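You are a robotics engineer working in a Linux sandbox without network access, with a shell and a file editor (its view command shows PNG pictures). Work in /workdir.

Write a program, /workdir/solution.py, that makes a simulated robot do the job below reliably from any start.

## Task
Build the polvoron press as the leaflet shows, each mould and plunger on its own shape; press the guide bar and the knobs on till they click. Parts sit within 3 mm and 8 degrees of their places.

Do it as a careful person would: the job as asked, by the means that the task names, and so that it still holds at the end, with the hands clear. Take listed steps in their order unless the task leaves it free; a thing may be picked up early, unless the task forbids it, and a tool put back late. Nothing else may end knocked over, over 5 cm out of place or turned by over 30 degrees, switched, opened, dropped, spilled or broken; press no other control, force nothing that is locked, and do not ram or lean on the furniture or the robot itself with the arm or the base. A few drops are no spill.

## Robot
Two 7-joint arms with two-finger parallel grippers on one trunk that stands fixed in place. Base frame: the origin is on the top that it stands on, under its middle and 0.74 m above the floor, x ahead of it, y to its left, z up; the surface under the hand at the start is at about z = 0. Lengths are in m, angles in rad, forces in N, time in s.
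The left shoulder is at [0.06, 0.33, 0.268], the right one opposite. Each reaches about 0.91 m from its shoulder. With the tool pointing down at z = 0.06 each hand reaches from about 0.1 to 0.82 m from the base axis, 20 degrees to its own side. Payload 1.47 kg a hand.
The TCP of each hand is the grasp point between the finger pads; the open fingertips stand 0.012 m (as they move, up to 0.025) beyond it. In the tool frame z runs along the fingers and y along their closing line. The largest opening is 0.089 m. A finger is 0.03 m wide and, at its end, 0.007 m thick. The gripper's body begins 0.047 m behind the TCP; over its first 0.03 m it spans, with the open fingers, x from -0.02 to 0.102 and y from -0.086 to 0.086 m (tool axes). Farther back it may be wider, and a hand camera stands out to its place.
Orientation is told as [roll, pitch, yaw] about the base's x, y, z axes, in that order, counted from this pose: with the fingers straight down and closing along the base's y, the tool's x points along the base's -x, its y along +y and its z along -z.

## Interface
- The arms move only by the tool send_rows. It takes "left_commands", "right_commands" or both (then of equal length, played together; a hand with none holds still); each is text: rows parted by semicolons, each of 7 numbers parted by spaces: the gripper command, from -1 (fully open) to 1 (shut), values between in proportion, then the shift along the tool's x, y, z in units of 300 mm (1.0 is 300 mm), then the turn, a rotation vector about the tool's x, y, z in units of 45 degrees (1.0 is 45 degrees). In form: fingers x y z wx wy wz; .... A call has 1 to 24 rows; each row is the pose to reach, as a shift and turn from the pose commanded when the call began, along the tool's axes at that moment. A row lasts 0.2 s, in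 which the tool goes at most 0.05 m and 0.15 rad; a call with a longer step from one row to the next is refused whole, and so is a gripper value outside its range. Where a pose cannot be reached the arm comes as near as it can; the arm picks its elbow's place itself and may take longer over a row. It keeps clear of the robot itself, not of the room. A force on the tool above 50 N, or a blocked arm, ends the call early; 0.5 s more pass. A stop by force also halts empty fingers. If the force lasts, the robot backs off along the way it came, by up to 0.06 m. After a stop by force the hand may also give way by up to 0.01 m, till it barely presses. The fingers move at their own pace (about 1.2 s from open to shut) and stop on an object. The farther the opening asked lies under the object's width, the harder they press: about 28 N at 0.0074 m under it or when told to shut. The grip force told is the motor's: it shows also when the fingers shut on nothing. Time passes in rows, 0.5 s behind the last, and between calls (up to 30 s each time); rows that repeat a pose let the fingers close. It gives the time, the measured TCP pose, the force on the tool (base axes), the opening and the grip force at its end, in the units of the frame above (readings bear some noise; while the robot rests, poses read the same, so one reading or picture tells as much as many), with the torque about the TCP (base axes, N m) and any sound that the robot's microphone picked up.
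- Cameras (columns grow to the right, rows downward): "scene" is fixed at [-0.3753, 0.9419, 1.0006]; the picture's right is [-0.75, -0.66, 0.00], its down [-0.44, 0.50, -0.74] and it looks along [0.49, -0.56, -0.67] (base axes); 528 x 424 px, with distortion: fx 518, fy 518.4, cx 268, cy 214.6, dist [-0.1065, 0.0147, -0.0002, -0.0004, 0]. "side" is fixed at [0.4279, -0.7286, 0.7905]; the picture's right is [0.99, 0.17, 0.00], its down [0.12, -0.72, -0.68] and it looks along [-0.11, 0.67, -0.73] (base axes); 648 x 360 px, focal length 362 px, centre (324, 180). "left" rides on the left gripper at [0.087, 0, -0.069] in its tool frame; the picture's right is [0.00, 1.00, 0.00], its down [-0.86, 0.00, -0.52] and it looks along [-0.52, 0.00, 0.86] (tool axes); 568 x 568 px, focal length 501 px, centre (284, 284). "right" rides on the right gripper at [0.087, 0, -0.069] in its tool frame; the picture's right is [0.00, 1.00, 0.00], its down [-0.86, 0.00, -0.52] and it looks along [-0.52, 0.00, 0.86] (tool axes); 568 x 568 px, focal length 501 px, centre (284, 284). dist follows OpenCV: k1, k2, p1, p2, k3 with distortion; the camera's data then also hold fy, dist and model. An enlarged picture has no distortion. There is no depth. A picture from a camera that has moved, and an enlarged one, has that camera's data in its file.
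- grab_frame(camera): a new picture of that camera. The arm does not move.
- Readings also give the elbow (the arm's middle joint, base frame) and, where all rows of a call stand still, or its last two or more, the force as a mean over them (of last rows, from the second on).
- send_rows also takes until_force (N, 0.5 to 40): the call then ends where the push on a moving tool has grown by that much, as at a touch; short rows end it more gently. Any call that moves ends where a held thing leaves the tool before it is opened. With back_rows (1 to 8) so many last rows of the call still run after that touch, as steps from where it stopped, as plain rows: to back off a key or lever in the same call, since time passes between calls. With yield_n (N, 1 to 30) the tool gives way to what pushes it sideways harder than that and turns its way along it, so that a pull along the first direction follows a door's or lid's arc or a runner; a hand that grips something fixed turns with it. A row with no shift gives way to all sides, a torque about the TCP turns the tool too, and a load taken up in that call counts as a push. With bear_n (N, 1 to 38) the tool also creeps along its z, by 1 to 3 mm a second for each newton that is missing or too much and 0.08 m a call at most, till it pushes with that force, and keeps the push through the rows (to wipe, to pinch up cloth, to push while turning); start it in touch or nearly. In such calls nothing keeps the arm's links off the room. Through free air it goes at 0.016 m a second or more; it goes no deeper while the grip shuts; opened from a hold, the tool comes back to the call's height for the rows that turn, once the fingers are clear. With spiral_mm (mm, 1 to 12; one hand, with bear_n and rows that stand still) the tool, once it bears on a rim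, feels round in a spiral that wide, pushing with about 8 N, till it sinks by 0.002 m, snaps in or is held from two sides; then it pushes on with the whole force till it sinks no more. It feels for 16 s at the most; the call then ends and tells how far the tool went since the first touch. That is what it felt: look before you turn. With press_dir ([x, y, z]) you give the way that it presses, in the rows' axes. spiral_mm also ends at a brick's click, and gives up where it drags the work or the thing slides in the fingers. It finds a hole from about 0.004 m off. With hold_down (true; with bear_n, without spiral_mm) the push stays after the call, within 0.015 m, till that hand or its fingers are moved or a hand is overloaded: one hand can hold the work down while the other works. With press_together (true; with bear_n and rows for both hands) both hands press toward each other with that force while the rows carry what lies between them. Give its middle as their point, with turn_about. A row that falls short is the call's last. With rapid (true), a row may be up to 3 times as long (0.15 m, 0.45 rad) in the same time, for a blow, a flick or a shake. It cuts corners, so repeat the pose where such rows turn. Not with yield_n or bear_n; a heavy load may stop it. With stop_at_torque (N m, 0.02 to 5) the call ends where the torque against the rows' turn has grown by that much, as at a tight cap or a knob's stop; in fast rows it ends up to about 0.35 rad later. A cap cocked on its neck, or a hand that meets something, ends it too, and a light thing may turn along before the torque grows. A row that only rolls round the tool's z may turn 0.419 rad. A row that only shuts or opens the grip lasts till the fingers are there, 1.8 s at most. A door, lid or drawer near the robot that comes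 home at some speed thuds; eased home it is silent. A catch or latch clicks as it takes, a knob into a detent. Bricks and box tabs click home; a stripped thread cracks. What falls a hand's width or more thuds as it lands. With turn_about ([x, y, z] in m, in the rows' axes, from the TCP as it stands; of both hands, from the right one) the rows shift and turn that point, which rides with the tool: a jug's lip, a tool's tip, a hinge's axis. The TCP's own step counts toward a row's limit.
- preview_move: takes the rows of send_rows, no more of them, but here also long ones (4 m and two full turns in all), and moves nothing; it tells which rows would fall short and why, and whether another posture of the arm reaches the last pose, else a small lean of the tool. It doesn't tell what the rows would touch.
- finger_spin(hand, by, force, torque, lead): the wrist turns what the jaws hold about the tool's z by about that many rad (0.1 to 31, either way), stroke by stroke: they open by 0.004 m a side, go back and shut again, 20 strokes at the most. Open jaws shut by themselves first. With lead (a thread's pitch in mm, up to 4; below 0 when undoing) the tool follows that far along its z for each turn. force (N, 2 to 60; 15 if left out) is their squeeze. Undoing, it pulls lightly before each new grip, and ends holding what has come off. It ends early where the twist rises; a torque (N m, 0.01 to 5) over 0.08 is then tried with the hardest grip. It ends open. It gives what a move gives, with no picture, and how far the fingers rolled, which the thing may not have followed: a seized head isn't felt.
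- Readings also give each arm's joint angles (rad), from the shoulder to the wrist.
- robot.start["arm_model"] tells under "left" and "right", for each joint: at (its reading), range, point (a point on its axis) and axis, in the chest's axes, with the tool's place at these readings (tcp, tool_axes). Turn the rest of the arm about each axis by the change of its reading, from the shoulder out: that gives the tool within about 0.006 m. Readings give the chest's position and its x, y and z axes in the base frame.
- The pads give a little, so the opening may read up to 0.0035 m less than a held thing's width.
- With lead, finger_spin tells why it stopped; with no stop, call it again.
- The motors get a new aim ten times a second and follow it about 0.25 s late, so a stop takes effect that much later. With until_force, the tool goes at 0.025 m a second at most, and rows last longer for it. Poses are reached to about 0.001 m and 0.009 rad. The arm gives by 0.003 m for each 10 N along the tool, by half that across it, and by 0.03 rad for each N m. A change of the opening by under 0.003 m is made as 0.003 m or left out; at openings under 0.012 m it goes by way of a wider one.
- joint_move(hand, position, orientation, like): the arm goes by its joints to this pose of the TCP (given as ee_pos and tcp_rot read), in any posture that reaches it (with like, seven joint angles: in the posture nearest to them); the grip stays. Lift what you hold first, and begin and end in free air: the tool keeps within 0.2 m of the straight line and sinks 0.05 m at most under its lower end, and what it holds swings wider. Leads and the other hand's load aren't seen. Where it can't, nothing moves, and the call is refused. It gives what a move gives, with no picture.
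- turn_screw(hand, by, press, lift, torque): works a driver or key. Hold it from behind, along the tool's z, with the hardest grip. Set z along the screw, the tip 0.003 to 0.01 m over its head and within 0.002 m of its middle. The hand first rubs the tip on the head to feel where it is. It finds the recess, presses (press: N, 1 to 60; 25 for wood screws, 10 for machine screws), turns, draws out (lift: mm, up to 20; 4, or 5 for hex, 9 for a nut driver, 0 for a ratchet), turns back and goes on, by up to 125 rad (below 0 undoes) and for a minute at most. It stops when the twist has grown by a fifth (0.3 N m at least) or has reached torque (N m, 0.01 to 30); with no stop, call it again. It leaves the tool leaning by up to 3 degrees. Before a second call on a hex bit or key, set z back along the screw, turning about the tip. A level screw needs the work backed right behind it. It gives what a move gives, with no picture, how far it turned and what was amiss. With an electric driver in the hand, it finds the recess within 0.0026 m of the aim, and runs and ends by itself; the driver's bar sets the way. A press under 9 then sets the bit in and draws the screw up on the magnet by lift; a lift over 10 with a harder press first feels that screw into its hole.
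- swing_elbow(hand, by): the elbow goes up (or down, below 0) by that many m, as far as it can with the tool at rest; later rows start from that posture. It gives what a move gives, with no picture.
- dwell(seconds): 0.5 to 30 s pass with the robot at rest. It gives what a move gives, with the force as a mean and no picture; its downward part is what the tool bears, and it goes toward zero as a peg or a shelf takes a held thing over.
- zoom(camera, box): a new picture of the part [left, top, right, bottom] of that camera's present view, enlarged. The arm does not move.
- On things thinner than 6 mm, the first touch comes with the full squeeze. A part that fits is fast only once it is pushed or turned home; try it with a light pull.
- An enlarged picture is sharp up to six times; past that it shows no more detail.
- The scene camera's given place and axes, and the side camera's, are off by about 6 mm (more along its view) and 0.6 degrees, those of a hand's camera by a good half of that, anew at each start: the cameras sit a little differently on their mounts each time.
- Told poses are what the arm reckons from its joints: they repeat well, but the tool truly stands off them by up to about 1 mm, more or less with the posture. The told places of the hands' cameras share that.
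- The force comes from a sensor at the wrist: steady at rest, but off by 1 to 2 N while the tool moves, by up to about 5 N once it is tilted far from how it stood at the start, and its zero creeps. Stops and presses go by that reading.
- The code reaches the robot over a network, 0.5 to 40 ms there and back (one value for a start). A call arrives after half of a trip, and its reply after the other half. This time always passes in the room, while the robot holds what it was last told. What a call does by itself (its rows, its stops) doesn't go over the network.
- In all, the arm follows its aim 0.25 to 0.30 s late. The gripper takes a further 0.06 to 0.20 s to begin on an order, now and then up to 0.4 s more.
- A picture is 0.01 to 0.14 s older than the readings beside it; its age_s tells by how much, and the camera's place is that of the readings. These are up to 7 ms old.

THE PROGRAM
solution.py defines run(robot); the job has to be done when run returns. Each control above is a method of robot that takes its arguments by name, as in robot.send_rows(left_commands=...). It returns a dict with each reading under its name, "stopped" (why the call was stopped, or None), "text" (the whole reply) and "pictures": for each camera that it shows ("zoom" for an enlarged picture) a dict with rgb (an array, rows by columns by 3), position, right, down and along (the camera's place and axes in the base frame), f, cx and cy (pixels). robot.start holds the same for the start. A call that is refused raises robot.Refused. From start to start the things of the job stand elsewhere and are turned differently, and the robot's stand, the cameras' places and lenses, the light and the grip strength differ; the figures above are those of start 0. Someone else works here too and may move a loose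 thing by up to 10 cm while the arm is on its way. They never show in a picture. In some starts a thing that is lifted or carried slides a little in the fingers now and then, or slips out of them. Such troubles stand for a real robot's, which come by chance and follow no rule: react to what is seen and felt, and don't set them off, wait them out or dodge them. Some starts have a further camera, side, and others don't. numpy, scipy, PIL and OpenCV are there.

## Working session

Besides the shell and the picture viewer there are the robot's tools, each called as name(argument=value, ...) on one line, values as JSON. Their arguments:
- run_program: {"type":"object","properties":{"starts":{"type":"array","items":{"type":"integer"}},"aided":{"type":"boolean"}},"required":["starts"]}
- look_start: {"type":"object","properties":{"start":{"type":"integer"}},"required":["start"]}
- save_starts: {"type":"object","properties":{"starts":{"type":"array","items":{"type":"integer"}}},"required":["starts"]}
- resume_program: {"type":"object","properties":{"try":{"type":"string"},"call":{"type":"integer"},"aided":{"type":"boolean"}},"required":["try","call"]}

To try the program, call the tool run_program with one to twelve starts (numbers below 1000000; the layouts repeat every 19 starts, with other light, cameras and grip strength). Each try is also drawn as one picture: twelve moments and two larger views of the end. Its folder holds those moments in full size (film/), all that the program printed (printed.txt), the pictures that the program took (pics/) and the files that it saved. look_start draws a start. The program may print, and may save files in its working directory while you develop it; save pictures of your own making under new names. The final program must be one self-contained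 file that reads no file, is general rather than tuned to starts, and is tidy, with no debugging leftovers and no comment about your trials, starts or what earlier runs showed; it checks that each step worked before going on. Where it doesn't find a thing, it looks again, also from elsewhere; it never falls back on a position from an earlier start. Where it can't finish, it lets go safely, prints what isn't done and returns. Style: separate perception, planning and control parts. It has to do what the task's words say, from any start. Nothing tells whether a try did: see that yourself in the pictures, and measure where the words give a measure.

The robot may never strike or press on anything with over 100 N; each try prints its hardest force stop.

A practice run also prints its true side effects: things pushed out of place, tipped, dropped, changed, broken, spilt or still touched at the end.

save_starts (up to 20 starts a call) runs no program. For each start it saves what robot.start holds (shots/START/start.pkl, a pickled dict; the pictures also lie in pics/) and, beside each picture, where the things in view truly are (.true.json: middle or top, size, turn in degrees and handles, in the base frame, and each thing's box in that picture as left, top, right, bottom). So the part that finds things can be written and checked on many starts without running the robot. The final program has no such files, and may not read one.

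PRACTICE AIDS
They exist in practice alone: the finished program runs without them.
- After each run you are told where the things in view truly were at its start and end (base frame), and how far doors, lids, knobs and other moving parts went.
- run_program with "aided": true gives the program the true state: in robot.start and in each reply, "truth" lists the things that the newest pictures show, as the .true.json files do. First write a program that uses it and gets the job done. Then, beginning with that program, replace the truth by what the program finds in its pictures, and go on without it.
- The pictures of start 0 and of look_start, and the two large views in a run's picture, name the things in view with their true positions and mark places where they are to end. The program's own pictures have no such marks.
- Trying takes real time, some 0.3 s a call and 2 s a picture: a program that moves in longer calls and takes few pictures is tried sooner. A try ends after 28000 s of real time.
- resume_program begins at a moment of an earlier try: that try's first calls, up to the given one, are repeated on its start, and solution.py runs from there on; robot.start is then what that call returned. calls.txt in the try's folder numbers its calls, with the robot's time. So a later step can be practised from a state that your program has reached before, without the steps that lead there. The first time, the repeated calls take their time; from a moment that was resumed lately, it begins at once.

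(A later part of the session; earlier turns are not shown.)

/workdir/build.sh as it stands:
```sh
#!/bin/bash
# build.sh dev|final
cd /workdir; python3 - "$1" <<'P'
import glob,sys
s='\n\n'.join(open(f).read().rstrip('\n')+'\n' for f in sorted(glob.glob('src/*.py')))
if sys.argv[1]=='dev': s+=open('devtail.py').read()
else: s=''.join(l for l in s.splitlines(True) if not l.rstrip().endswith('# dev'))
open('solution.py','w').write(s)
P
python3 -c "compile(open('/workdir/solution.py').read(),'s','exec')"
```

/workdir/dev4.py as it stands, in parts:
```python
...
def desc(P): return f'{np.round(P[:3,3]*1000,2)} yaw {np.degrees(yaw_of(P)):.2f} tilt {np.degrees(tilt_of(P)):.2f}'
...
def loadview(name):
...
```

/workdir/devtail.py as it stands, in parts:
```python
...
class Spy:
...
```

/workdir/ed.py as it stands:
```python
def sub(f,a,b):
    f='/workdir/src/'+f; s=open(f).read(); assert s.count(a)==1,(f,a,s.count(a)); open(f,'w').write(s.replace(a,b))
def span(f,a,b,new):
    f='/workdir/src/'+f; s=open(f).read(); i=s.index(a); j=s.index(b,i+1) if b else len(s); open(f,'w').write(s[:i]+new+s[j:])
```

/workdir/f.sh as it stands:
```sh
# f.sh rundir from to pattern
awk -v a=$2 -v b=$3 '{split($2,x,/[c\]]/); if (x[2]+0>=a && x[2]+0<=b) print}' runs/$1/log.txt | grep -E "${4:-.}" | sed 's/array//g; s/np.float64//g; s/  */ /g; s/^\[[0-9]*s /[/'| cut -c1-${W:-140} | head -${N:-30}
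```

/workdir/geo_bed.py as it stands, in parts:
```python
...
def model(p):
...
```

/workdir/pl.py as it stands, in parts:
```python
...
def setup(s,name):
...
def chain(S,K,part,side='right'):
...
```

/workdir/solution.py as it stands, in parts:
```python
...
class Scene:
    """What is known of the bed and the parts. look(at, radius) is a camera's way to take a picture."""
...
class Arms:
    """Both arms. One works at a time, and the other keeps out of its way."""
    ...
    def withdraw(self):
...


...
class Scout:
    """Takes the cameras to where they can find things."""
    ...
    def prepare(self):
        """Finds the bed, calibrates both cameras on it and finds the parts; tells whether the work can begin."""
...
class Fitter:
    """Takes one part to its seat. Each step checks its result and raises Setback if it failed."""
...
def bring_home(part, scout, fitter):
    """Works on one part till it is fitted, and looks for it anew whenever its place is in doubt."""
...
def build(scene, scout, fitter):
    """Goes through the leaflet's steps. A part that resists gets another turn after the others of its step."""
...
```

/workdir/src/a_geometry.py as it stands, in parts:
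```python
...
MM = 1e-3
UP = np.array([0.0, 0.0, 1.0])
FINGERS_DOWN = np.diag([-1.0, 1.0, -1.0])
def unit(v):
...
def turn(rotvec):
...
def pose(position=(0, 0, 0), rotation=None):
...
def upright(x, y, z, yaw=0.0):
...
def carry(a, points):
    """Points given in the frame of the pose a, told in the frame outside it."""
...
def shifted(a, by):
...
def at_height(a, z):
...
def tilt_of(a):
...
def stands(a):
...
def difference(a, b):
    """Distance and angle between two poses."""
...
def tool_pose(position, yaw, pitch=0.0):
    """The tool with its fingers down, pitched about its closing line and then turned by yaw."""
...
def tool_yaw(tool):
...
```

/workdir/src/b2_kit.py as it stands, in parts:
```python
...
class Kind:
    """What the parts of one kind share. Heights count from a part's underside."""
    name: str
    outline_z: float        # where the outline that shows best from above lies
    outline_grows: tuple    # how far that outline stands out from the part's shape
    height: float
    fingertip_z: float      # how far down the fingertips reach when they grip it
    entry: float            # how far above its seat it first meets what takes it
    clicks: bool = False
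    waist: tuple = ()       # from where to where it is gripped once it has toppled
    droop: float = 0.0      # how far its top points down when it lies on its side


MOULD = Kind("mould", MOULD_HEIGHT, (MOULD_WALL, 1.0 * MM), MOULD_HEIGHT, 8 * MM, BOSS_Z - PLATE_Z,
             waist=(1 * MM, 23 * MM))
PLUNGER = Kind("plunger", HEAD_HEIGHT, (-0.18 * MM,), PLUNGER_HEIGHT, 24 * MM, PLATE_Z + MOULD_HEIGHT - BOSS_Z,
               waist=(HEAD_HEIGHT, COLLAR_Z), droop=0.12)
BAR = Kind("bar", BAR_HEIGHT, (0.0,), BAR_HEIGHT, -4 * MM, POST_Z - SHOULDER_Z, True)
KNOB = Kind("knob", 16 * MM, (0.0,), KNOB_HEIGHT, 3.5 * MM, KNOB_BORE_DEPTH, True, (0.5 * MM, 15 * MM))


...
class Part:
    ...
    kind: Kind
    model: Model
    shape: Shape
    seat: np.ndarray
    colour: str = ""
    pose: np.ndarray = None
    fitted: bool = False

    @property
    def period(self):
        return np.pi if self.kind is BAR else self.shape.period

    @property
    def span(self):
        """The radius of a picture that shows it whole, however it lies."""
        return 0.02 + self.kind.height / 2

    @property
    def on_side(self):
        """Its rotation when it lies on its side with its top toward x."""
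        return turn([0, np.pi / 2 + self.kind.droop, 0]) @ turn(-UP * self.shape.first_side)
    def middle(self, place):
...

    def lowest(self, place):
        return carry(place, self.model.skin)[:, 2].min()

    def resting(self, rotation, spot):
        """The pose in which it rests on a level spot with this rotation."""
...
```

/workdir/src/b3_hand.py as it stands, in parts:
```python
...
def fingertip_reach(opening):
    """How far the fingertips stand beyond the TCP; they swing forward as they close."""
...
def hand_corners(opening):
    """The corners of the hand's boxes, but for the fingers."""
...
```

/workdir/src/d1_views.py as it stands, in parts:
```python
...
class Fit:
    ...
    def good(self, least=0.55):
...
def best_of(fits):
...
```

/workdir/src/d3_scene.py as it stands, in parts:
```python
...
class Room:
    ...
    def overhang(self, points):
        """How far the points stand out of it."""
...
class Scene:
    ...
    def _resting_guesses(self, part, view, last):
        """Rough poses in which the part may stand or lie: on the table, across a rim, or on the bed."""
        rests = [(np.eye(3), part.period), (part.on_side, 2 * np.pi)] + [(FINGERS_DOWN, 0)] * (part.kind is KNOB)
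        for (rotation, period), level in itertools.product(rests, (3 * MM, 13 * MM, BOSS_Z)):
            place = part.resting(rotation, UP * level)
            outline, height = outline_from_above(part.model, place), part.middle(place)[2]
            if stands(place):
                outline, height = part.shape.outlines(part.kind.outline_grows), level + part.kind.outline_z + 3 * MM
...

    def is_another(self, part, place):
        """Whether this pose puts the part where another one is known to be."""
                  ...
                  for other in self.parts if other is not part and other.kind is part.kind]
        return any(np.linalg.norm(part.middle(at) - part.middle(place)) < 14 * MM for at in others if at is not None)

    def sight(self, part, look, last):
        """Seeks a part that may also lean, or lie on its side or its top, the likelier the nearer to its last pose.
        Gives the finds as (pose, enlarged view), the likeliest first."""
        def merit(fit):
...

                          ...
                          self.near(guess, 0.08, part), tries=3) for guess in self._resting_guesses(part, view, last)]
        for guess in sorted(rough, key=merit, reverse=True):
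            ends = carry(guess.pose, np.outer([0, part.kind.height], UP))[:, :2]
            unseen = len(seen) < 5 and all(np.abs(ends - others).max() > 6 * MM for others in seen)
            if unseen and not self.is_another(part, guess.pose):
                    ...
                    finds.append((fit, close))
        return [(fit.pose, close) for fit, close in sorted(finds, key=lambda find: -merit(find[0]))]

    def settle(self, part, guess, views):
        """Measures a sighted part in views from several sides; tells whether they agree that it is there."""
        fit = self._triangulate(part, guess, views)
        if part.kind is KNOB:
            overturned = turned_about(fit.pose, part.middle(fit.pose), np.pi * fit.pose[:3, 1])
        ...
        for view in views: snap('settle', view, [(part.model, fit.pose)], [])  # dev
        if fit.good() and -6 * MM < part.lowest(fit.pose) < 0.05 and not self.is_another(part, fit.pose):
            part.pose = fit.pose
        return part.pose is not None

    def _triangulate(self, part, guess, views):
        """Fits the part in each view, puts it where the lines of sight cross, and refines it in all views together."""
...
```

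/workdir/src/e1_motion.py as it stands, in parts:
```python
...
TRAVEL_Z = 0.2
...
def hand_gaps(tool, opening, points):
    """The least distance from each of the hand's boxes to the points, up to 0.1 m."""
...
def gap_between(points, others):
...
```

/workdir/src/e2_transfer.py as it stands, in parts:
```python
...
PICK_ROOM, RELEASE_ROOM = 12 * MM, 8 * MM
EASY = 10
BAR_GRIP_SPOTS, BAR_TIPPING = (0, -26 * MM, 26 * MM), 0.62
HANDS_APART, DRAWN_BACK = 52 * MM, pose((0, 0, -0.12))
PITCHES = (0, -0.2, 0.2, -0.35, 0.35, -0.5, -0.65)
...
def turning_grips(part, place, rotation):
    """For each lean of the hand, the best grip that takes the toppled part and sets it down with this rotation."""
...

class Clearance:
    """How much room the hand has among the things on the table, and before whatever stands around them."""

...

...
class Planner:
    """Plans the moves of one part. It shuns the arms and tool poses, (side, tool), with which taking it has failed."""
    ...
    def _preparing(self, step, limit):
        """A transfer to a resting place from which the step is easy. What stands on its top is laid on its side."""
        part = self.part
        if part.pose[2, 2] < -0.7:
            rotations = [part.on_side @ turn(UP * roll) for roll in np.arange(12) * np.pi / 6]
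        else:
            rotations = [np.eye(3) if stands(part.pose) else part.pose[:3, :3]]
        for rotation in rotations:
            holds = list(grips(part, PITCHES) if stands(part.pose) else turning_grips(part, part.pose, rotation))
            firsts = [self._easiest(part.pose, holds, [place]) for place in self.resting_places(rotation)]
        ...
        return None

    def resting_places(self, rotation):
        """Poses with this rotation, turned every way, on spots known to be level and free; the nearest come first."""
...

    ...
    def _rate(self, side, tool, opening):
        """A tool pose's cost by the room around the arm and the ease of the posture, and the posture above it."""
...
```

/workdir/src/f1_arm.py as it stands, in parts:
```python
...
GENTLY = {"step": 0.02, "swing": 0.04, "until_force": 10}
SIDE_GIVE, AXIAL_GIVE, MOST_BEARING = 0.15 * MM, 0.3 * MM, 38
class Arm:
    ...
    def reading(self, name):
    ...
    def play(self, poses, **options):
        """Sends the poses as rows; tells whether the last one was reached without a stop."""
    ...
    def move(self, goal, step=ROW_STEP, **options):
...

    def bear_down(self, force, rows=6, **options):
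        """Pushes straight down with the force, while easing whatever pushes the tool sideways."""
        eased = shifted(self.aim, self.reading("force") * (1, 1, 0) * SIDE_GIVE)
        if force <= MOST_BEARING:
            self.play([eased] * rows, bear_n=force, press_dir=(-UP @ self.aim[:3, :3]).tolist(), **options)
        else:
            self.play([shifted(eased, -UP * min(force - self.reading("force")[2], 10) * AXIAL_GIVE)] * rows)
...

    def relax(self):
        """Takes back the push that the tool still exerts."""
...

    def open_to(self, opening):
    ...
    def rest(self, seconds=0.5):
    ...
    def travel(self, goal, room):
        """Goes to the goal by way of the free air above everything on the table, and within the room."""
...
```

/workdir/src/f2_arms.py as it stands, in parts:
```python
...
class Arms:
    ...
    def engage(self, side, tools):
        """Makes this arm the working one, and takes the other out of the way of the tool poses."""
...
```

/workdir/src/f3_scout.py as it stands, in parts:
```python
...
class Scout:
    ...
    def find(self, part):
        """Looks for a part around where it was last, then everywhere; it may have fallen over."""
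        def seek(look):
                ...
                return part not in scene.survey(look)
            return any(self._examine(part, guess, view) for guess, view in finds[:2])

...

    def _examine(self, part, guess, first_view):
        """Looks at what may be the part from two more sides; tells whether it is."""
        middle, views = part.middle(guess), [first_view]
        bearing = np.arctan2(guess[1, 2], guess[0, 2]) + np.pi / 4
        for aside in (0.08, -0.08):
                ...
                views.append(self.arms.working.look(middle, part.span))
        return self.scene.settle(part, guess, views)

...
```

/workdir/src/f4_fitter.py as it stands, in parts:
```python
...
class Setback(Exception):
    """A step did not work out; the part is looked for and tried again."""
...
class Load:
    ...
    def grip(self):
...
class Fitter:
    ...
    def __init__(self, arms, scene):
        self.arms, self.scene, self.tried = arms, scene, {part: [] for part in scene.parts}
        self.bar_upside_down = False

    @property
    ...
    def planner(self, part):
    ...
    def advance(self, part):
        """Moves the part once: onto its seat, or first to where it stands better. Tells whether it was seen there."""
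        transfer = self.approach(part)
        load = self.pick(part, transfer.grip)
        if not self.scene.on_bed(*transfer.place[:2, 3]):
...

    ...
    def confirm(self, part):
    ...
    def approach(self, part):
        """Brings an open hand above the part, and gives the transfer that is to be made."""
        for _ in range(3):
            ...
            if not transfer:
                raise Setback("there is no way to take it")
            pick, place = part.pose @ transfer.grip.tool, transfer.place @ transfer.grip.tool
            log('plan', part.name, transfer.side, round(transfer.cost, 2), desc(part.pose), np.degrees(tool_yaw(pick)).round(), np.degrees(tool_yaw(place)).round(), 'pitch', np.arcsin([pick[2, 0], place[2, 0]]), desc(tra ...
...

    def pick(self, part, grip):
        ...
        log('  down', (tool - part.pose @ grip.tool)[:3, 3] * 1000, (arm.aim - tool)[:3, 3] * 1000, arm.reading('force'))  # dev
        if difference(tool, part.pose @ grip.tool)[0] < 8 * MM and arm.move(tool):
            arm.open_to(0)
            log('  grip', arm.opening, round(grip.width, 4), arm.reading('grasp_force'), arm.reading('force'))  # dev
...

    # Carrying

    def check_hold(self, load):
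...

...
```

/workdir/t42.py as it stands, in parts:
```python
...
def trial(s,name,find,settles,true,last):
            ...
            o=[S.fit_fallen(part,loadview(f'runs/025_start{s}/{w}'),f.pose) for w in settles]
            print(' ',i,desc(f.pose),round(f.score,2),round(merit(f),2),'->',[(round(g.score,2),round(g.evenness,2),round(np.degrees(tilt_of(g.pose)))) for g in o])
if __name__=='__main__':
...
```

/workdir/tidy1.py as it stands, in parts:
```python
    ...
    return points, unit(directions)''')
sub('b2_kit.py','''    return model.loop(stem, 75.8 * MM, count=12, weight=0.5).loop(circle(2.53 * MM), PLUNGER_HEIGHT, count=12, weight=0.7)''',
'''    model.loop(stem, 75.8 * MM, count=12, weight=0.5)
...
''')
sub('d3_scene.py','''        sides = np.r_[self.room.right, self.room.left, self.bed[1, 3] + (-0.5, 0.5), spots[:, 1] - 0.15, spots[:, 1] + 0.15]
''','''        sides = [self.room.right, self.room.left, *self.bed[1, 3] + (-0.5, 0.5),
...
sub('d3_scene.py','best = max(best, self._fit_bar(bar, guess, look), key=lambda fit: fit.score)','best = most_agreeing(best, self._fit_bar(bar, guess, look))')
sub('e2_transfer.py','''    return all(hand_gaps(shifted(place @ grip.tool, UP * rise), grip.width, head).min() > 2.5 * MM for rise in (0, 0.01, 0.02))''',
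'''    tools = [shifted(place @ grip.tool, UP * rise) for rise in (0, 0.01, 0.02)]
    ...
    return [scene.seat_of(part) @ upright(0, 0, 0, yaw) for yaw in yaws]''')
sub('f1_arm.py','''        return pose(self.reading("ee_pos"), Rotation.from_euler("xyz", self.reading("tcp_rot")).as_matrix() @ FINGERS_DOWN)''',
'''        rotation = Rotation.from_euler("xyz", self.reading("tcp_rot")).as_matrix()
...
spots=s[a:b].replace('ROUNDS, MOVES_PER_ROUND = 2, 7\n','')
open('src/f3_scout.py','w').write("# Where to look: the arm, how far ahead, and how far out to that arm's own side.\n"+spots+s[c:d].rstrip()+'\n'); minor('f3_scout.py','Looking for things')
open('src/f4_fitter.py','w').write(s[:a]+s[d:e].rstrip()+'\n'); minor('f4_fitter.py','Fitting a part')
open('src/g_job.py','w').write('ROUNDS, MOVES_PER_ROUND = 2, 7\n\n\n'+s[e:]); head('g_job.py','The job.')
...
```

```bash
cd /workdir; python3 - <<'P'
exec(open('ed.py').read())
sub('b2_kit.py',"    droop: float = 0.0      # how far its top points down when it lies on its side\n","    tilts: tuple = ()       # the tilts at which it may lie: on its side, then across a rim, on an edge or on its top\n")
sub('b2_kit.py',"waist=(1 * MM, 23 * MM))","waist=(1 * MM, 23 * MM), tilts=(np.pi / 2,))")
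sub('b2_kit.py',"droop=0.12)","tilts=(1.69, 1.35))")
sub('b2_kit.py',"KNOB_BORE_DEPTH, True, (0.5 * MM, 15 * MM))","KNOB_BORE_DEPTH, True,\n            waist=(0.5 * MM, 15 * MM), tilts=(np.pi / 2, 2.16, np.pi))")
sub('b2_kit.py','''    @property
    def on_side(self):
        """Its rotation when it lies on its side with its top toward x."""
        return turn([0, np.pi / 2 + self.kind.droop, 0]) @ turn(-UP * self.shape.first_side)
''','''    def tilted(self, tilt):
        """Its rotation when it has tipped over one of its sides, with its top toward x."""
        return turn([0, tilt, 0]) @ turn(-UP * self.shape.first_side)
''')
sub('d3_scene.py',"        rests = [(np.eye(3), part.period), (part.on_side, 2 * np.pi)] + [(FINGERS_DOWN, 0)] * (part.kind is KNOB)\n",
"        rests = [(np.eye(3), part.period), *((part.tilted(tilt), 2 * np.pi * (tilt < 3)) for tilt in part.kind.tilts)]\n")
sub('e2_transfer.py',"""        if part.pose[2, 2] < -0.7:
            rotations = [part.on_side @ turn""","""        if part.pose[2, 2] < -0.45:
            rotations = [part.tilted(part.kind.tilts[0]) @ turn""")
sub('d3_scene.py',"        for guess in sorted(rough, key=merit, reverse=True):\n","        for guess in rough[:1] + sorted(rough[1:], key=merit, reverse=True):\n")
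sub('d3_scene.py',"len(seen) < 5 and","len(seen) < 7 and")
sub('d3_scene.py','''        """Rough poses in which the part may stand or lie: on the table, across a rim, or on the bed."""''','''        """Rough poses in which the part may stand or lie: on the table, across a rim, or on the bed.
        The likeliest of those in which it stands on the table comes first."""''')
sub('d3_scene.py',"        if fit.good() and -6 * MM < part.lowest(fit.pose) < 0.05 and not self.is_another(part, fit.pose):\n",
"        rests = -6 * MM < part.lowest(fit.pose) < 0.05\n        if fit.good() and fit.evenness > 0.3 and rests and not self.is_another(part, fit.pose):\n")
P
sed -i 's/(round(g.score,2),round(g.evenness,2),round(np.degrees(tilt_of(g.pose))))/"%.2f %.2f t%.0f"%(g.score,g.evenness,np.degrees(tilt_of(g.pose)))/' t42.py; python3 t42.py
```

```text
128 triangular plunger 232 54
  0 [ 492.28 -296.42   16.76] yaw 84.00 tilt 79.09 0.85 1.39 -> ['0.95 0.93 t79', '0.77 0.70 t79']
  1 [ 492.2  -296.42   17.58] yaw 84.04 tilt 79.16 0.83 1.36 -> ['0.95 0.93 t79', '0.77 0.71 t79']
  20 [ 503.2  -286.39   27.77] yaw 111.30 tilt 100.43 0.56 0.85 -> ['0.50 0.41 t109', '0.51 0.45 t99']
  26 [ 523.26 -306.49   -0.62] yaw 57.57 tilt 0.88 0.67 0.82 -> ['0.66 0.47 t1', '0.46 0.35 t11']
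126 purple knob 14 10
  0 [381.07 240.99  18.7 ] yaw 111.74 tilt 124.71 1.0 1.61 -> ['0.88 0.79 t125', '0.86 0.82 t121', '0.76 0.71 t119']
  1 [378.97 243.69  13.57] yaw -3.97 tilt 5.80 0.89 1.25 -> ['0.90 0.77 t23', '0.80 0.48 t17', '0.58 0.42 t12']
  2 [378.55 233.51  33.56] yaw 132.20 tilt 131.76 0.79 1.2 -> ['0.88 0.78 t125', '0.86 0.80 t121', '0.77 0.73 t119']
  3 [380.14 247.8    6.49] yaw 2.65 tilt 11.15 0.86 1.19 -> ['0.90 0.77 t23', '0.80 0.49 t17', '0.56 0.38 t14']
```

```bash
cd /workdir; python3 - <<'P'
exec(open('ed.py').read())
sub('d3_scene.py','''        Gives the finds as (pose, enlarged view), the likeliest first."""''','''        Gives the finds as (the poses it may have at a spot, enlarged view), the likeliest first."""''')
sub('d3_scene.py','''        return [(fit.pose, close) for fit, close in sorted(finds, key=lambda find: -merit(find[0]))]
''','''        spots = []
        for fit, close in sorted(finds, key=lambda find: -merit(find[0])):
            rivals = next((poses for poses, _ in spots if part.overlaps(poses[0], fit.pose)), None)
            if rivals is None:
                spots.append(([fit.pose], close))
            else:
                rivals.append(fit.pose)
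        return spots
''')
sub('d3_scene.py',"    def settle(self, part, guess, views):","    def settle(self, part, guesses, views):")
sub('d3_scene.py',"        fit = self._triangulate(part, guess, views)\n        if part.kind is KNOB:","        fit = best_of(self._triangulate(part, guess, views) for guess in guesses[:3])\n        if part.kind is KNOB:")
sub('d3_scene.py',"        return any(np.linalg.norm(part.middle(at) - part.middle(place)) < 14 * MM for at in others if at is not None)","        return any(part.overlaps(at, place) for at in others if at is not None)")
sub('b2_kit.py','''    def lowest(self, place):''','''    def overlaps(self, place, other):
        return np.linalg.norm(self.middle(place) - self.middle(other)) < 14 * MM

    def lowest(self, place):''')
sub('f3_scout.py',"self._examine(part, guess, view) for guess, view in finds[:2]","self._examine(part, guesses, view) for guesses, view in finds[:2]")
sub('f3_scout.py',"    def _examine(self, part, guess, first_view):","    def _examine(self, part, guesses, first_view):")
sub('f3_scout.py',"        middle, views = part.middle(guess), [first_view]\n        bearing = np.arctan2(guess[1, 2], guess[0, 2]) + np.pi / 4","        middle, views = part.middle(guesses[0]), [first_view]\n        bearing = np.arctan2(guesses[0][1, 2], guesses[0][0, 2]) + np.pi / 4")
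sub('f3_scout.py',"self.scene.settle(part, guess, views)","self.scene.settle(part, guesses, views)")
P
grep -n "^def best_of" -A4 src/d1_views.py; cat src/e0_kinematics.py | sed -n 1,94p | grep -v '^$'; grep -n "^def best_posture" -A22 src/e1_motion.py; W=170 N=8 ./f.sh 025_start125 416 427 "."; grep -E "^ *42[3-6]\b" runs/025_start125/calls.txt | cut -c1-200
```

```text
205:def best_of(fits):
206-    return max(fits, key=lambda fit: fit.rank)
207-
208-
209-def most_agreeing(*fits):
# ==============================================================================================================
# Planning: postures, paths, grips and places. Nothing here moves the robot.
# ==============================================================================================================
# ---- Postures ------------------------------------------------------------------------------------------------
class Kinematics:
    """The postures of one arm that reach a tool pose, listed by the angle of the last joint."""
    def __init__(self, model, chest_position):
        self.rest = np.array(model["at"])
        self.limits = np.array(model["range"])
        self.axes = unit(model["axis"])
        self.points = np.array(model["point"]) + chest_position
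        self.tool = pose(np.array(model["tcp"]) + chest_position, np.array(model["tool_axes"]).T)
        self.shoulder = self.points[1]
        self.outward = np.sign(self.shoulder[1])
    def _turns(self, joint, angles):
        return turn(np.multiply.outer(angles, self.axes[joint]))
    @staticmethod
    def _angle(axis, start, end):
        """The turn about axis that takes start toward end."""
        along = (start * axis).sum(-1) * (end * axis).sum(-1)
        return np.arctan2((np.cross(start, end) * axis).sum(-1), (start * end).sum(-1) - along)
    @staticmethod
    def _cone_meeting(a, cos_a, b, cos_b, side):
        """The unit vector with the given cosines to a and b, on one side of their plane."""
        ab = (a * b).sum(-1)
        rest = np.maximum(1 - ab ** 2, 1e-9)
        ka, kb = (cos_a - ab * cos_b) / rest, (cos_b - ab * cos_a) / rest
        out = (1 - ka * cos_a - kb * cos_b) / rest
        out = np.sqrt(np.where(out < -0.01, np.nan, np.maximum(out, 0)))
        return ka[..., None] * a + kb[..., None] * b + (side * out)[..., None] * np.cross(a, b)
    def solve(self, tool, last_angles):
        """All postures within the joints' ranges, one in each row."""
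        last, bend_side, shoulder_side = (g.ravel() for g in np.meshgrid(last_angles, [1, -1], [1, -1]))
        a, point, apply = self.axes, self.points, lambda m, v: np.einsum("...ij,...j->...i", m, v)
        moved = tool @ inverse(self.tool)
        undo = self._turns(6, self.rest[6] - last)
        wrist = carry(moved, point[6] + undo @ (point[5] - point[6])) - self.shoulder
        hand = moved[:3, :3] @ undo
        upper, fore = self.shoulder - point[3], point[5] - point[3]
        cosine = (upper @ upper + fore @ fore - (wrist ** 2).sum(-1)) / (
            2 * np.linalg.norm(upper) * np.linalg.norm(fore))
        now = self._angle(a[3], fore, upper)
        elbow = now - np.sign(now) * np.arccos(np.clip(cosine, -1, 1))
        bend = self._turns(3, elbow)
        reach, forearm = unit(bend @ fore - upper), bend @ a[4]
        with np.errstate(invalid="ignore"):
            goal = self._cone_meeting(unit(wrist), (reach * forearm).sum(-1), hand @ a[5], 0 * last, bend_side)
            valid = (np.abs(cosine) < 1) & np.isfinite(goal[:, 0])
            goal = np.where(valid[:, None], goal, forearm)
        def triad(u, v):
            n = unit(np.cross(u, v))
            return np.stack([u, n, np.cross(u, n)], -1)
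        ball = triad(unit(wrist), goal) @ triad(reach, forearm).swapaxes(1, 2)
        pointing = ball @ a[2]
        middle = self._cone_meeting(a[0] + 0 * pointing, pointing @ a[0], a[1], a[2] @ a[1] + 0 * last, shoulder_side)
        middle = np.nan_to_num(middle)
        first, second = self._angle(a[0], middle, pointing), self._angle(a[1], a[2], middle)
        left = (self._turns(0, first) @ self._turns(1, second)).swapaxes(1, 2) @ ball
        third = self._angle(a[2], a[3], left @ a[3])
        left = (ball @ bend).swapaxes(1, 2) @ hand
        fifth = self._angle(a[4], a[5], left @ a[5])
        sixth = self._angle(a[5], a[4], apply(self._turns(4, -fifth) @ left, a[4]))
        q = self.rest + np.stack([first, second, third, elbow, fifth, sixth, last - self.rest[6]], -1)
        centre = self.limits.mean(1)
        q = centre + wrap(q - centre)
        return q[valid & (q > self.limits[:, 0]).all(1) & (q < self.limits[:, 1]).all(1)]
    def _links(self, posture):
        """A point on each joint's axis, and the tool's pose."""
        moved, joints = np.eye(4), []
        for joint, point in enumerate(self.points):
            joints.append(carry(moved, point))
            moved = moved @ pose(point, self._turns(joint, posture[joint] - self.rest[joint])) @ pose(-point)
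        return joints, moved @ self.tool
    def tool_at(self, posture):
        return self._links(posture)[1]
    def limbs(self, posture):
        """Points along the middle of the arm, from the shoulder out to the fingers and the camera."""
        joints, tool = self._links(posture)
        corners = [joints[1], joints[3], joints[5], *carry(tool, [-0.25 * UP, 0 * UP, CAMERA_MOUNT[:3, 3]])]
        return np.vstack([np.linspace(a, b, 6) for a, b in zip(corners, corners[1:])])
16:def best_posture(kinematics, tool, opening=FULL_OPENING):
17-    """The easiest posture for a tool pose and its strain; (None, inf) where there is no natural one."""
18-    room = hand_gaps(tool, opening, kinematics.shoulder - np.outer([0, 0.07, 0.14, 0.21], UP)).min()
19-    q = kinematics.solve(tool, np.linspace(-2.9, 2.9, 88))
20-    if len(q) and room > 0.08:
21-        margins = np.minimum(q - kinematics.limits[:, 0], kinematics.limits[:, 1] - q)
22-        strain = (np.maximum(0.4 - margins, 0) ** 2).sum(1) * 25 + q[:, 2] ** 2 + q[:, 4] ** 2 + 0.1 * q[:, 0] ** 2
23-        strain += 10 * np.maximum(0.8 - q[:, 3], 0) ** 2 + 100 * (0.1 - room)
24-        if strain.min() < 5:
25-            return q[strain.argmin()], strain.min()
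26-    return None, np.inf
27-
28-
29-def route(kinematics, start, goal, wrist_turn):
30-    """Poses along a line that skirts the arm's own base, while the last joint turns by about wrist_turn."""
31-    shares = np.linspace(0, 1, 21)
32-    line = start[:3, 3] + np.outer(shares, goal[:3, 3] - start[:3, 3])
33-    spokes = line[:, :2] - kinematics.shoulder[:2]
34-    radii, bearings = np.linalg.norm(spokes, axis=1), np.unwrap(np.arctan2(spokes[:, 1], spokes[:, 0]))
35-    least = np.interp(shares, [0, 1], np.minimum(radii[[0, -1]], 0.28))
36-    line[:, :2] = kinematics.shoulder[:2] + unit(spokes) * np.maximum(radii, least)[:, None]
37-
38-    first, last = tool_yaw(start), tool_yaw(goal)
[c416] sights 3
[c416] settle 0.87 0.83 0.65 3 (204.9 -464.9 24.5 y-41.9 t105.0)
[c416] plan six-sided plunger right 14.52 (204.9 -464.9 24.5 y-41.9 t105.0) 18.0 -126.0 pitch [-0.65 1.18] (168.8 -476.5 1.8 y174.0 t0.0)
[c421] confirm 0.93 (205.2 -464.2 23.9 y-42.3 t105.3)
[c424] confirm 0.93 (204.8 -464.4 24.3 y-42.3 t105.9)
[c426] * send_rows {'right hand out of reach, approached as far as the arm can': "row 1 (row 1: the arm would meet the robot's body; short by 0.004 m and 0.0 rad)"}
[c426] down [ 0. 0. 34.62] [-0.28 0.46 -1.01] [-0.4 -0.1 0. ]
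[c427] SETBACK six-sided plunger the fingers did not get it squarely
423 613.8 s dwell
424 613.8 s zoom
425 614.9 s send_rows
426 615.6 s send_rows
```

```bash
cd /workdir; cat > t43.py <<'P'
exec(open('/workdir/dev4.py').read())
def log(*a): pass
def snap(*a): pass
exec(open('/workdir/pl.py').read())
import re
def state(s,name,view,fitted=()):
    S,K,part=setup(s,name)
    for p in S.parts:
        if p.name in fitted: p.fitted=True
    part.pose=loadview(f'runs/025_start{s}/{view}').extra[0]; print(s,name,desc(part.pose),S.room)
    return S,K,part
def why(S,K,part):
    pl=Planner(S,part,K,'right',[]); rot=part.pose[:3,:3]
    holds=list(turning_grips(part,part.pose,rot)); print(' holds',len(holds),'places',len(pl.resting_places(rot)))
    for g in holds[::2]:
        t=part.pose@g.tool; o=g.width+PICK_ROOM; gaps=hand_gaps(t,o,pl.clearance.points); c=carry(t,hand_corners(o))
        print('  yaw %.0f pitch %.2f fingers %.0f body %.0f head %.0f over %.0f'%(np.degrees(tool_yaw(t)),np.arcsin(t[2,0]),gaps[:4].min()*1e3,gaps[4:].min()*1e3,c[:,2].min()*1e3-15,S.room.overhang(c)*1e3),[round(float(pl._rate(sd,t,o)[0]),1) for sd in K])
if __name__=='__main__':
  for a in ((125,'six-sided plunger','v044_settle'),(123,'round plunger','v035_settle'),(124,'blue knob','v061_settle')):
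    S,K,part=state(*a); why(S,K,part)
P
python3 t43.py 2>&1 | sed 's/np.float64//g' | cut -c1-150
```

```text
125 six-sided plunger [ 204.84 -465.06   24.84] yaw -162.07 tilt 105.03 Room(right=(-0.702), left=0.38, far=(0.525))
 holds 18 places 132
  yaw -162 pitch -0.60 fingers 72 body 26 head 11 over -167 [inf, 1.0]
  yaw -162 pitch -0.50 fingers 72 body 28 head 24 over -167 [inf, 0.8]
  yaw -162 pitch -0.15 fingers 70 body 37 head 46 over -162 [inf, 2.5]
  yaw -162 pitch 0.80 fingers 69 body 88 head 31 over -117 [inf, 2.5]
  yaw -162 pitch 0.90 fingers 69 body 90 head 25 over -113 [inf, 2.7]
  yaw -162 pitch 1.00 fingers 69 body 91 head 14 over -109 [inf, 2.3]
  yaw 18 pitch -0.60 fingers 69 body 81 head 11 over -128 [inf, 3.5]
  yaw 18 pitch -0.50 fingers 67 body 75 head 24 over -135 [inf, inf]
  yaw 18 pitch 0.15 fingers 70 body 38 head 46 over -164 [inf, 2.5]
123 round plunger [ 472.05 -220.84   16.41] yaw 26.89 tilt 99.63 Room(right=(-0.625), left=(0.43799999999999994), far=(0.528))
 holds 21 places 144
  yaw 37 pitch -0.65 fingers 0 body 15 head -0 over -35 [inf, inf]
  yaw 37 pitch -0.55 fingers 0 body 14 head 13 over -34 [inf, inf]
  yaw 37 pitch -0.40 fingers 0 body 12 head 32 over -31 [inf, inf]
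  yaw 37 pitch 0.15 fingers 0 body 0 head 41 over -3 [inf, inf]
  yaw 37 pitch 0.80 fingers 0 body 0 head 26 over 71 [inf, inf]
  yaw 37 pitch 0.90 fingers 0 body 0 head 21 over 91 [inf, inf]
  yaw 37 pitch 1.00 fingers 0 body 0 head 9 over 115 [inf, inf]
  yaw -143 pitch -0.60 fingers 0 body 0 head 6 over 75 [inf, inf]
  yaw -143 pitch -0.50 fingers 0 body 0 head 19 over 66 [inf, inf]
  yaw -143 pitch -0.15 fingers 0 body 0 head 41 over 28 [inf, inf]
  yaw -143 pitch 0.50 fingers 0 body 13 head 36 over -33 [inf, inf]
124 blue knob [123.21 271.11  13.82] yaw -158.44 tilt 91.07 Room(right=(-0.726), left=0.38, far=(0.525))
 holds 26 places 216
  yaw -164 pitch -0.65 fingers 100 body 100 head 3 over -16 [inf, inf]
  yaw -164 pitch -0.55 fingers 100 body 100 head 16 over -22 [inf, inf]
  yaw -164 pitch -0.40 fingers 100 body 100 head 35 over -31 [inf, inf]
  yaw -164 pitch 0.15 fingers 100 body 100 head 46 over -42 [inf, inf]
  yaw -164 pitch 0.80 fingers 100 body 100 head 30 over -51 [inf, inf]
  yaw -164 pitch 0.90 fingers 100 body 100 head 24 over -52 [inf, inf]
  yaw -164 pitch 1.00 fingers 100 body 100 head 13 over -54 [inf, inf]
  yaw 16 pitch -0.60 fingers 100 body 100 head 10 over -49 [inf, inf]
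  yaw 16 pitch -0.50 fingers 100 body 100 head 23 over -48 [inf, inf]
  yaw 16 pitch -0.15 fingers 100 body 100 head 46 over -46 [inf, inf]
  yaw 16 pitch 0.50 fingers 100 body 100 head 40 over -24 [inf, inf]
  yaw 16 pitch 0.85 fingers 100 body 100 head 28 over -7 [inf, inf]
  yaw 16 pitch 0.95 fingers 100 body 100 head 19 over -3 [inf, inf]
```

```bash
cd /workdir; grep -n "^def stands" -A4 src/*.py; python3 - <<'P'
exec(open('ed.py').read())
sub('e2_transfer.py','''        """A transfer to a resting place from which the step is easy. What stands on its top is laid on its side."""
        part = self.part
        if part.pose[2, 2] < -0.45:
            rotations = [part.tilted(part.kind.tilts[0]) @ turn(UP * roll) for roll in np.arange(12) * np.pi / 6]
        else:
            rotations = [np.eye(3) if stands(part.pose) else part.pose[:3, :3]]
        for rotation in rotations:
''','''        """A transfer to a resting place from which the step is easy."""
        part = self.part
        for rotation in level_rotations(part):
''')
sub('e2_transfer.py','''class Clearance:''','''def level_rotations(part):
    """The rotations in which the part may be put on a level spot: upright if it stands, else on its side."""
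    rotation = part.pose[:3, :3]
    if stands(part.pose) or part.kind is BAR:
        return [np.eye(3) if stands(part.pose) else rotation]
    if rotation[2, 2] < -0.7:
        return [part.tilted(part.kind.tilts[0]) @ turn(UP * roll) for roll in np.arange(12) * np.pi / 6]
    return [turn(unit(np.cross(UP, rotation[:, 2])) * (part.kind.tilts[0] - tilt_of(part.pose))) @ rotation]


class Clearance:''')
P
cat > t44.py <<'P'
exec(open('/workdir/t43.py').read().split("if __name__")[0])
S,K,part=state(125,'six-sided plunger','v044_settle'); print(chain(S,K,part))
S,K,part=setup(128,'triangular plunger'); v=loadview('runs/025_start128/v055_settle')
g=part.resting(turn(UP*0.1)@part.tilted(1.38),(0.53,-0.295,0.002)); part.pose=g; print(desc(g),chain(S,K,part))
for yaw in (0,1.5,3,4.5):
    S,K,part=setup(126,'purple knob'); part.pose=part.resting(turn(UP*yaw)@part.tilted(2.16),(0.379,0.243,0.004)); print(chain(S,K,part))
P
python3 t44.py | cut -c1-120
```

```text
src/a_geometry.py:90:def stands(a):
src/a_geometry.py-91-    return tilt_of(a) < 0.7
src/a_geometry.py-92-
src/a_geometry.py-93-
src/a_geometry.py-94-def turned_about(a, point, rotvec):
125 six-sided plunger [ 204.84 -465.06   24.84] yaw -162.07 tilt 105.03 Room(right=np.float64(-0.702), left=0.38, far=np
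 rL2(4s) rS6(0s) rH1(0s)
[ 491.85 -298.83   13.21] yaw 95.73 tilt 79.07  rL1(4s) rS3(0s) rH1(0s)
 lL1(6s) lS7(0s) lH0(0s)
 lL2(5s) lS8(0s) lH0(0s)
 lL1(4s) lS8(0s) lH0(0s)
 lL2(9s) lS6(1s) lH0(0s)
```

```bash
cd /workdir; ls runs | sed 's/_start.*//' | sort | uniq -c | tr '\n' ' '; ls exp*.py; grep -l -i resum runs/*/calls.txt 2>/dev/null | head -3; W=200 N=14 ./f.sh 025_start120 592 640 "plan|down|stop|SETB|\* "; sed -n '590,594p' runs/025_start120/calls.txt; sed -n '367,371p' runs/025_start123/calls.txt; grep -c . runs/025_start120/calls.txt; grep "fitted .* True" runs/025_start123/log.txt | awk '{print $2,$4,$5}' | tr '\n' ' '
```

```text
      1 002       1 003       1 004       1 005       1 006       1 007       7 008       1 009       1 010       4 011      12 012       3 013       4 014       4 015       4 016      12 017       6 018       1 019       2 020       1 021      12 022      12 023      12 024      12 025 exp_bar.py
exp_data.py
exp_drop.py
exp_slip.py
[c592] SETBACK guide bar it slipped out of the fingers
[c601] plan guide bar right 0.97 (408.1 -476.7 0.6 y4.9 t2.3) -175.0 -88.0 pitch [0. 0.] (361.5 -10.6 69.5 y91.9 t0.0)
[c614] stop send_rows stopped in row 5 (right hand): the force on the tool changed by as much as was asked; the commanded pose now l
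[c614] down [ 0. 0. 16.81] [ 0.04 0.42 -1.74] [0.5 0.5 1.4]
[c615] SETBACK guide bar the fingers did not get it squarely
[c624] plan guide bar right 4.57 (408.4 -476.9 0.6 y4.9 t2.1) -175.0 -88.0 pitch [0. 0.] (361.5 -10.6 69.5 y91.9 t0.0)
[c637] stop send_rows stopped in row 6 (right hand): the force on the tool changed by as much as was asked; the commanded pose now l
[c637] down [0. 0. 8.69] [-0.06 0.18 -1.74] [0.3 0. 1.5]
[c638] SETBACK guide bar the fingers did not get it squarely
590 862.3 s send_rows
591 863.8 s dwell
592 865.2 s send_rows
593 866.3 s send_rows
594 867.7 s joint_move
367 506.7 s send_rows
368 508.3 s dwell
369 509.5 s send_rows
370 510.6 s send_rows
371 513.3 s joint_move
884
c108] oval mould c138] six-sided mould c169] round mould c263] triangular mould c292] square mould c323] oval plunger c352] six-sided plunger c507] triangular plunger c537] square plunger 
```

```bash
cd /workdir; cp -r src src_bak8; python3 - <<'P'
exec(open('ed.py').read())
sub('e2_transfer.py',"EASY = 10\n","EASY, DRAG_LENGTH = 10, 0.04\n")
sub('e2_transfer.py','''    def resting_places(self, rotation):''','''    def dragging(self, felt):
        """The arm, the pose of its shut fingers on the part's top, and the shift that takes a low part farthest from
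        all that is known or was felt beside it. None if no hand can do so."""
        skin, middle = carry(self.part.pose, self.part.model.skin), self.part.middle(self.part.pose)
        top = (*middle[:2], skin[np.linalg.norm((skin - middle)[:, :2], axis=1) < 0.02, 2].max())
        around = np.vstack([self.clearance.points, *felt, *(arm.shoulder for arm in self.kinematics.values())])[:, :2]
        bearings, options = np.arange(12) * np.pi / 6, [(np.inf, None)]
        shift = max((turn(UP * bearing)[:, 0] * DRAG_LENGTH for bearing in bearings),
                    key=lambda shift: min(gap_between((skin + shift)[:, :2], around),
                                          -self.scene.room.overhang(skin + shift) + DRAG_LENGTH))
        for side, yaw, pitch in itertools.product(self.kinematics, bearings, PITCHES[:5] if top[2] < 0.05 else ()):
            tool = tool_pose(top, yaw, pitch) @ pose((0, 0, -fingertip_reach(0)))
            cost = self._rate(side, tool, 0)[0] + self._rate(side, shifted(tool, shift), 0)[0]
            options.append((cost + 20 * abs(pitch) + 100 * abs(tool[:3, 1] @ shift), (side, tool, shift)))
        return min(options, key=lambda option: option[0])[1]

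    def resting_places(self, rotation):''')
sub('f1_arm.py','''    def bear_down(self, force, rows=6, **options):
        """Pushes straight down with the force, while easing whatever pushes the tool sideways."""
        eased = shifted(self.aim, self.reading("force") * (1, 1, 0) * SIDE_GIVE)
        if force <= MOST_BEARING:
            self.play([eased] * rows, bear_n=force, press_dir=(-UP @ self.aim[:3, :3]).tolist(), **options)
''','''    def bear_down(self, force, rows=6, shift=(0, 0, 0), **options):
        """Pushes straight down with the force, eases whatever pushes the tool sideways, and slides on by the shift."""
        eased = shifted(self.aim, self.reading("force") * (1, 1, 0) * SIDE_GIVE)
        if force <= MOST_BEARING:
            self.play([shifted(eased, slid) for slid in np.linspace((0, 0, 0), shift, rows)], bear_n=force,
                      press_dir=(-UP @ self.aim[:3, :3]).tolist(), **options)
''')
sub('f1_arm.py','''    def relax(self):''','''    def feel(self):
        """Bears lightly on what the fingertips touch, and tells from the torque where that is."""
        self.bear_down(6)
        pressed, spot = np.r_[self.reading("force"), self.reading("ft_torque")], self.aim[:3, 3]
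        self.move(shifted(self.aim, UP * 6 * MM))
        self.rest()
        force, torque = np.split(pressed - np.r_[self.reading("force"), self.reading("ft_torque")], 2)
        log('  feel', force, torque * 1000, np.cross(force, torque) / max(force @ force, 9) * 1000)  # dev
        return spot + np.cross(force, torque) / max(force @ force, 9)

    def relax(self):''')
sub('f4_fitter.py','''        self.arms, self.scene, self.tried = arms, scene, {part: [] for part in scene.parts}
        self.bar_upside_down = False
''','''        self.arms, self.scene, self.bar_upside_down = arms, scene, False
        self.tried, self.felt = {part: [] for part in scene.parts}, {part: [] for part in scene.parts}
''')
sub('f4_fitter.py','''        transfer = self.approach(part)
        load =''','''        transfer = self.approach(part) if len(self.felt[part]) < 2 else None
        if not transfer:
            self.draw_out(part)
            return False
        load =''')
sub('f4_fitter.py','''and gives the transfer that is to be made."""''','''and gives the transfer that is to be made; None if there is none."""''')
sub('f4_fitter.py','''                raise Setback("there is no way to take it")
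            pick, place''','''                return None
            pick, place''')
sub('f4_fitter.py','''        if difference(tool, part.pose @ grip.tool)[0] < 8 * MM and arm.move(tool):
''','''        if difference(tool, part.pose @ grip.tool)[0] > 8 * MM:
            self.felt[part] += [arm.feel()] if arm.reply["stopped"] else []
        elif arm.move(tool):
''')
sub('f4_fitter.py','''    # Carrying
''','''    def draw_out(self, part):
        """Draws a part that the fingers cannot get around to where it has more room, with the fingertips on its top."""
        drag, self.felt[part] = self.planner(part).dragging(self.felt[part]), []
        if not drag:
            raise Setback("there is no way to take it")
        side, tool, shift = drag
        log('drag', part.name, side, desc(part.pose), desc(tool), shift * 1000)  # dev
        arm = self.arms.engage(side, [at_height(tool, TRAVEL_Z)])
        if self.arms.travel(at_height(tool, TRAVEL_Z)):
            self.confirm(part)
            arm.open_to(0)
            if (arm.move(shifted(tool, UP * 10 * MM), **GENTLY)
                    and not arm.move(shifted(tool, -UP * 5 * MM), 3 * MM, until_force=3)):
                arm.bear_down(4, 14, shift)
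            log('  dragged', desc(arm.aim), arm.reading('force'))  # dev
            arm.move(at_height(arm.aim, TRAVEL_Z))

    # Carrying
''')
P
cat > t45.py <<'P'
exec(open('/workdir/t43.py').read().split("if __name__")[0])
def show(S,K,part,felt):
    t0=time.time();d=Planner(S,part,K,'right',[]).dragging(felt)
    print('  ',d and (d[0],desc(d[1]),np.degrees(tool_yaw(d[1])).round(),d[2]*1000),round(time.time()-t0))
show(*state(123,'round plunger','v035_settle'),[]); show(*state(124,'blue knob','v061_settle'),[])
S,K,part=setup(120,'guide bar'); part.pose=upright(.408,-.477,0.001,np.radians(4.9)); show(S,K,part,[np.array([.406,-.455,.03]),np.array([.38,-.457,.03])])
P
python3 t45.py 2>&1 | cut -c1-150; awk 'length>120 && !/# dev$/' src/*.py
```

```text
123 round plunger [ 472.05 -220.84   16.41] yaw 26.89 tilt 99.63 Room(right=np.float64(-0.625), left=np.float64(0.43799999999999994), far=np.float64(0
   ('right', '[ 502.63 -202.2    43.  ] yaw -90.00 tilt 168.54', np.float64(-90.0), array([ -0., -40.,   0.])) 1
124 blue knob [123.21 271.11  13.82] yaw -158.44 tilt 91.07 Room(right=np.float64(-0.726), left=0.38, far=np.float64(0.525))
   None 0
   ('right', '[ 408.   -477.     36.89] yaw 0.00 tilt 180.00', np.float64(-150.0), array([-34.641, -20.   ,   0.   ])) 1
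```

```bash
cd /workdir; cat > mkres.py <<'P'
import pickle,sys,subprocess,json
import numpy as np
subprocess.run(['./build.sh','dev'])
st=pickle.load(open('shots/0/start.pkl','rb'))
am=json.loads(json.dumps(st['arm_model'],default=lambda a:np.asarray(a).tolist()))
open('solution.py','a').write(f'''
_AM = {am!r}
_N, _ONLY = {sys.argv[1]}, {sys.argv[2]!r}
def run(robot):
    spy = Spy(robot); start = dict(robot.start); start.update(robot.dwell(seconds=0.5)); start['arm_model'] = start.get('arm_model', _AM)
    start['pictures'] = {{s: robot.grab_frame(camera=s)['pictures'][s] for s in ('left', 'right')}}
    spy.start = start
    scene = Scene()
    for p in scene.parts[:_N]: p.fitted = True
    arms = Arms(spy, scene); scout = Scout(arms, scene); scout.prepare(); fitter = Fitter(arms, scene)
    part = next(p for p in scene.parts if p.name == _ONLY)
    bring_home(part, scout, fitter); arms.withdraw(); print(part.name, part.fitted)
''')
P
python3 mkres.py 10 "guide bar"; python3 -c "
exec(open('/workdir/solution.py').read().replace(\"open('log.txt', 'w')\",'None')); print('ok')"
```

```text
ok
```

resume_program(try="025_start120", call=594, aided=true)

```text
start 120: the program ran to its end; ended at 1231 s after 282 calls; force stops 0; side effects: none; picture: runs/026_start120/film.png
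truly, at the start (base frame, m): press bed middle [0.361, -0.01, 0.055], turned -88.0 degrees; round mould middle [0.254, 0.207, 0.016], turned 158.0 degrees; round plunger middle [0.249, -0.337, 0.043], turned 162.0 degrees; square mould middle [0.217, 0.272, 0.016], turned 175.0 degrees; square plunger middle [0.311, -0.23, 0.043], turned -116.0 degrees; oval mould middle [0.453, 0.229, 0.016], turned -67.0 degrees; oval plunger middle [0.142, -0.229, 0.039], turned -38.0 degrees; triangular mould middle [0.383, 0.235, 0.016], turned -46.0 degrees; triangular plunger middle [0.375, -0.327, 0.043], turned 143.0 degrees; six-sided mould middle [0.305, 0.31, 0.016], turned -75.0 degrees; six-sided plunger middle [0.402, -0.267, 0.043], turned -85.0 degrees; red knob middle [0.411, 0.388, 0.014], turned -90.0 degrees; blue knob middle [0.22, 0.353, 0.014], turned -32.0 degrees; yellow knob middle [0.467, 0.388, 0.014], turned -90.0 degrees; green knob middle [0.299, 0.388, 0.014], turned -90.0 degrees; purple knob middle [0.355, 0.388, 0.014], turned -90.0 degrees
truly, at the end (base frame, m): press bed middle [0.36, -0.009, 0.055], turned -88.0 degrees; round mould middle [0.357, 0.094, 0.032], turned 160.0 degrees; round plunger middle [0.357, 0.094, 0.064], turned -158.0 degrees; square mould middle [0.359, 0.043, 0.032], turned 92.0 degrees; square plunger middle [0.359, 0.043, 0.064], turned -88.0 degrees; oval mould middle [0.36, -0.01, 0.032], turned -88.0 degrees; oval plunger middle [0.36, -0.01, 0.064], turned -88.0 degrees; triangular mould middle [0.366, -0.061, 0.032], turned -88.0 degrees; triangular plunger middle [0.361, -0.058, 0.064], turned 32.0 degrees; six-sided mould middle [0.364, -0.113, 0.032], turned -28.0 degrees; six-sided plunger middle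 [0.364, -0.113, 0.064], turned -28.0 degrees; red knob middle [0.41, 0.388, 0.014], turned -90.0 degrees; blue knob middle [0.219, 0.354, 0.014], turned -32.0 degrees; yellow knob middle [0.466, 0.388, 0.014], turned -90.0 degrees; green knob middle [0.298, 0.388, 0.014], turned -90.0 degrees; purple knob middle [0.354, 0.388, 0.014], turned -90.0 degrees
The guide bar: the fingers did not get it squarely.
The guide bar: the fingers did not get it squarely.
The guide bar: the other hand did not get it.
guide bar True
```

```bash
cd /workdir; W=170 N=30 ./f.sh 026_start120 0 999 "plan |feel|drag|MOVED|SETB|handover|press |fitted"; python3 mkres.py 7 "round plunger"; python3 - <<'P'
s=open('/workdir/solution.py').read()
s=s.replace("for p in scene.parts[:_N]: p.fitted = True","for p in scene.parts[:_N]: p.fitted = True")
open('/workdir/solution.py','w').write(s)
P
```

```text
[c54] plan guide bar right 1.21 (409.8 -475.8 1.9 y5.3 t1.1) 5.0 92.0 pitch [0. 0.] (360.4 -9.9 68.8 y91.6 t0.0)
[c71] feel [-1.8 0.3 5.8] [140. -60. 40.] [ 9.74 23.91 1.79]
[c72] SETBACK guide bar the fingers did not get it squarely
[c81] plan guide bar right 3.89 (407.7 -476.3 1.0 y5.3 t1.3) -175.0 -88.0 pitch [-0. -0.] (360.4 -9.9 68.8 y91.6 t0.0)
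[c98] feel [-1.4 -0.5 5.1] [60. 10. 40.] [-2.52 12.83 0.57]
[c99] SETBACK guide bar the fingers did not get it squarely
[c108] drag guide bar right (408.0 -476.3 1.3 y5.3 t1.5) (408.0 -476.5 37.5 y0.0 t180.0) [-34.64 -20. 0. ]
[c117] dragged (375.1 -496.0 36.3 y-133.6 t179.6) [2.1 1.3 4. ]
[c126] plan guide bar right 1.55 (375.0 -496.8 1.4 y-175.1 t0.1) 5.0 92.0 pitch [-0. 0.] (360.4 -9.9 68.8 y-88.4 t0.0)
[c154] press 14 0.0 [-2.6 -3.6 11.6] False
[c155] press 22 0.0 [-6.6 -5.7 21.2] False
[c156] press 30 -0.1 [-6.3 -6.1 28.3] False
[c164] press 22 -0.1 [-5.7 -6.3 21.8] False
[c165] press 30 -0.1 [-6. -6.7 28.9] False
[c166] press 38 -0.1 [-8.5 -7.2 37.2] False
[c167] press 45 -0.1 [-7.3 -6.8 41.8] False
[c172] press 22 0.1 [-4.6 -5.2 21.5] False
[c173] press 30 0.1 [-6. -7.4 29.6] False
[c174] press 38 0.1 [-7.7 -8. 37.4] False
[c175] press 45 0.0 [-5.8 -6.5 39.2] False
[c180] fitted guide bar False
[c180] plan guide bar left 1.62 (361.5 -11.4 69.5 y-87.6 t0.5) 92.0 92.0 pitch [0. 0.] (362.0 -10.3 69.4 y-87.7 t0.0)
[c203] handover False False 0.0467 [ 2.2 -7.3 -1.5] (370.4 20.7 379.1 y-44.9 t90.2) (333.9 -8.6 416.1 y-135.0 t90.0)
[c218] SETBACK guide bar the other hand did not get it
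[c228] plan guide bar left 2.56 (472.4 -5.3 1.2 y92.8 t1.8) 93.0 92.0 pitch [0. 0.] (362.0 -10.3 69.4 y92.3 t0.0)
[c253] handover True True 0.026 [2.4 0.3 2.4] (369.6 24.9 380.8 y135.1 t90.1) (332.7 -8.6 417.3 y-135.0 t90.0)
[c272] press 14 -0.2 [-2.8 -3.9 14.1] False
[c273] press 22 -0.7 [-4.5 -5.7 21. ] False
[c274] press 30 -1.1 [-6. -8.7 30.7] True
[c277] fitted guide bar True
```

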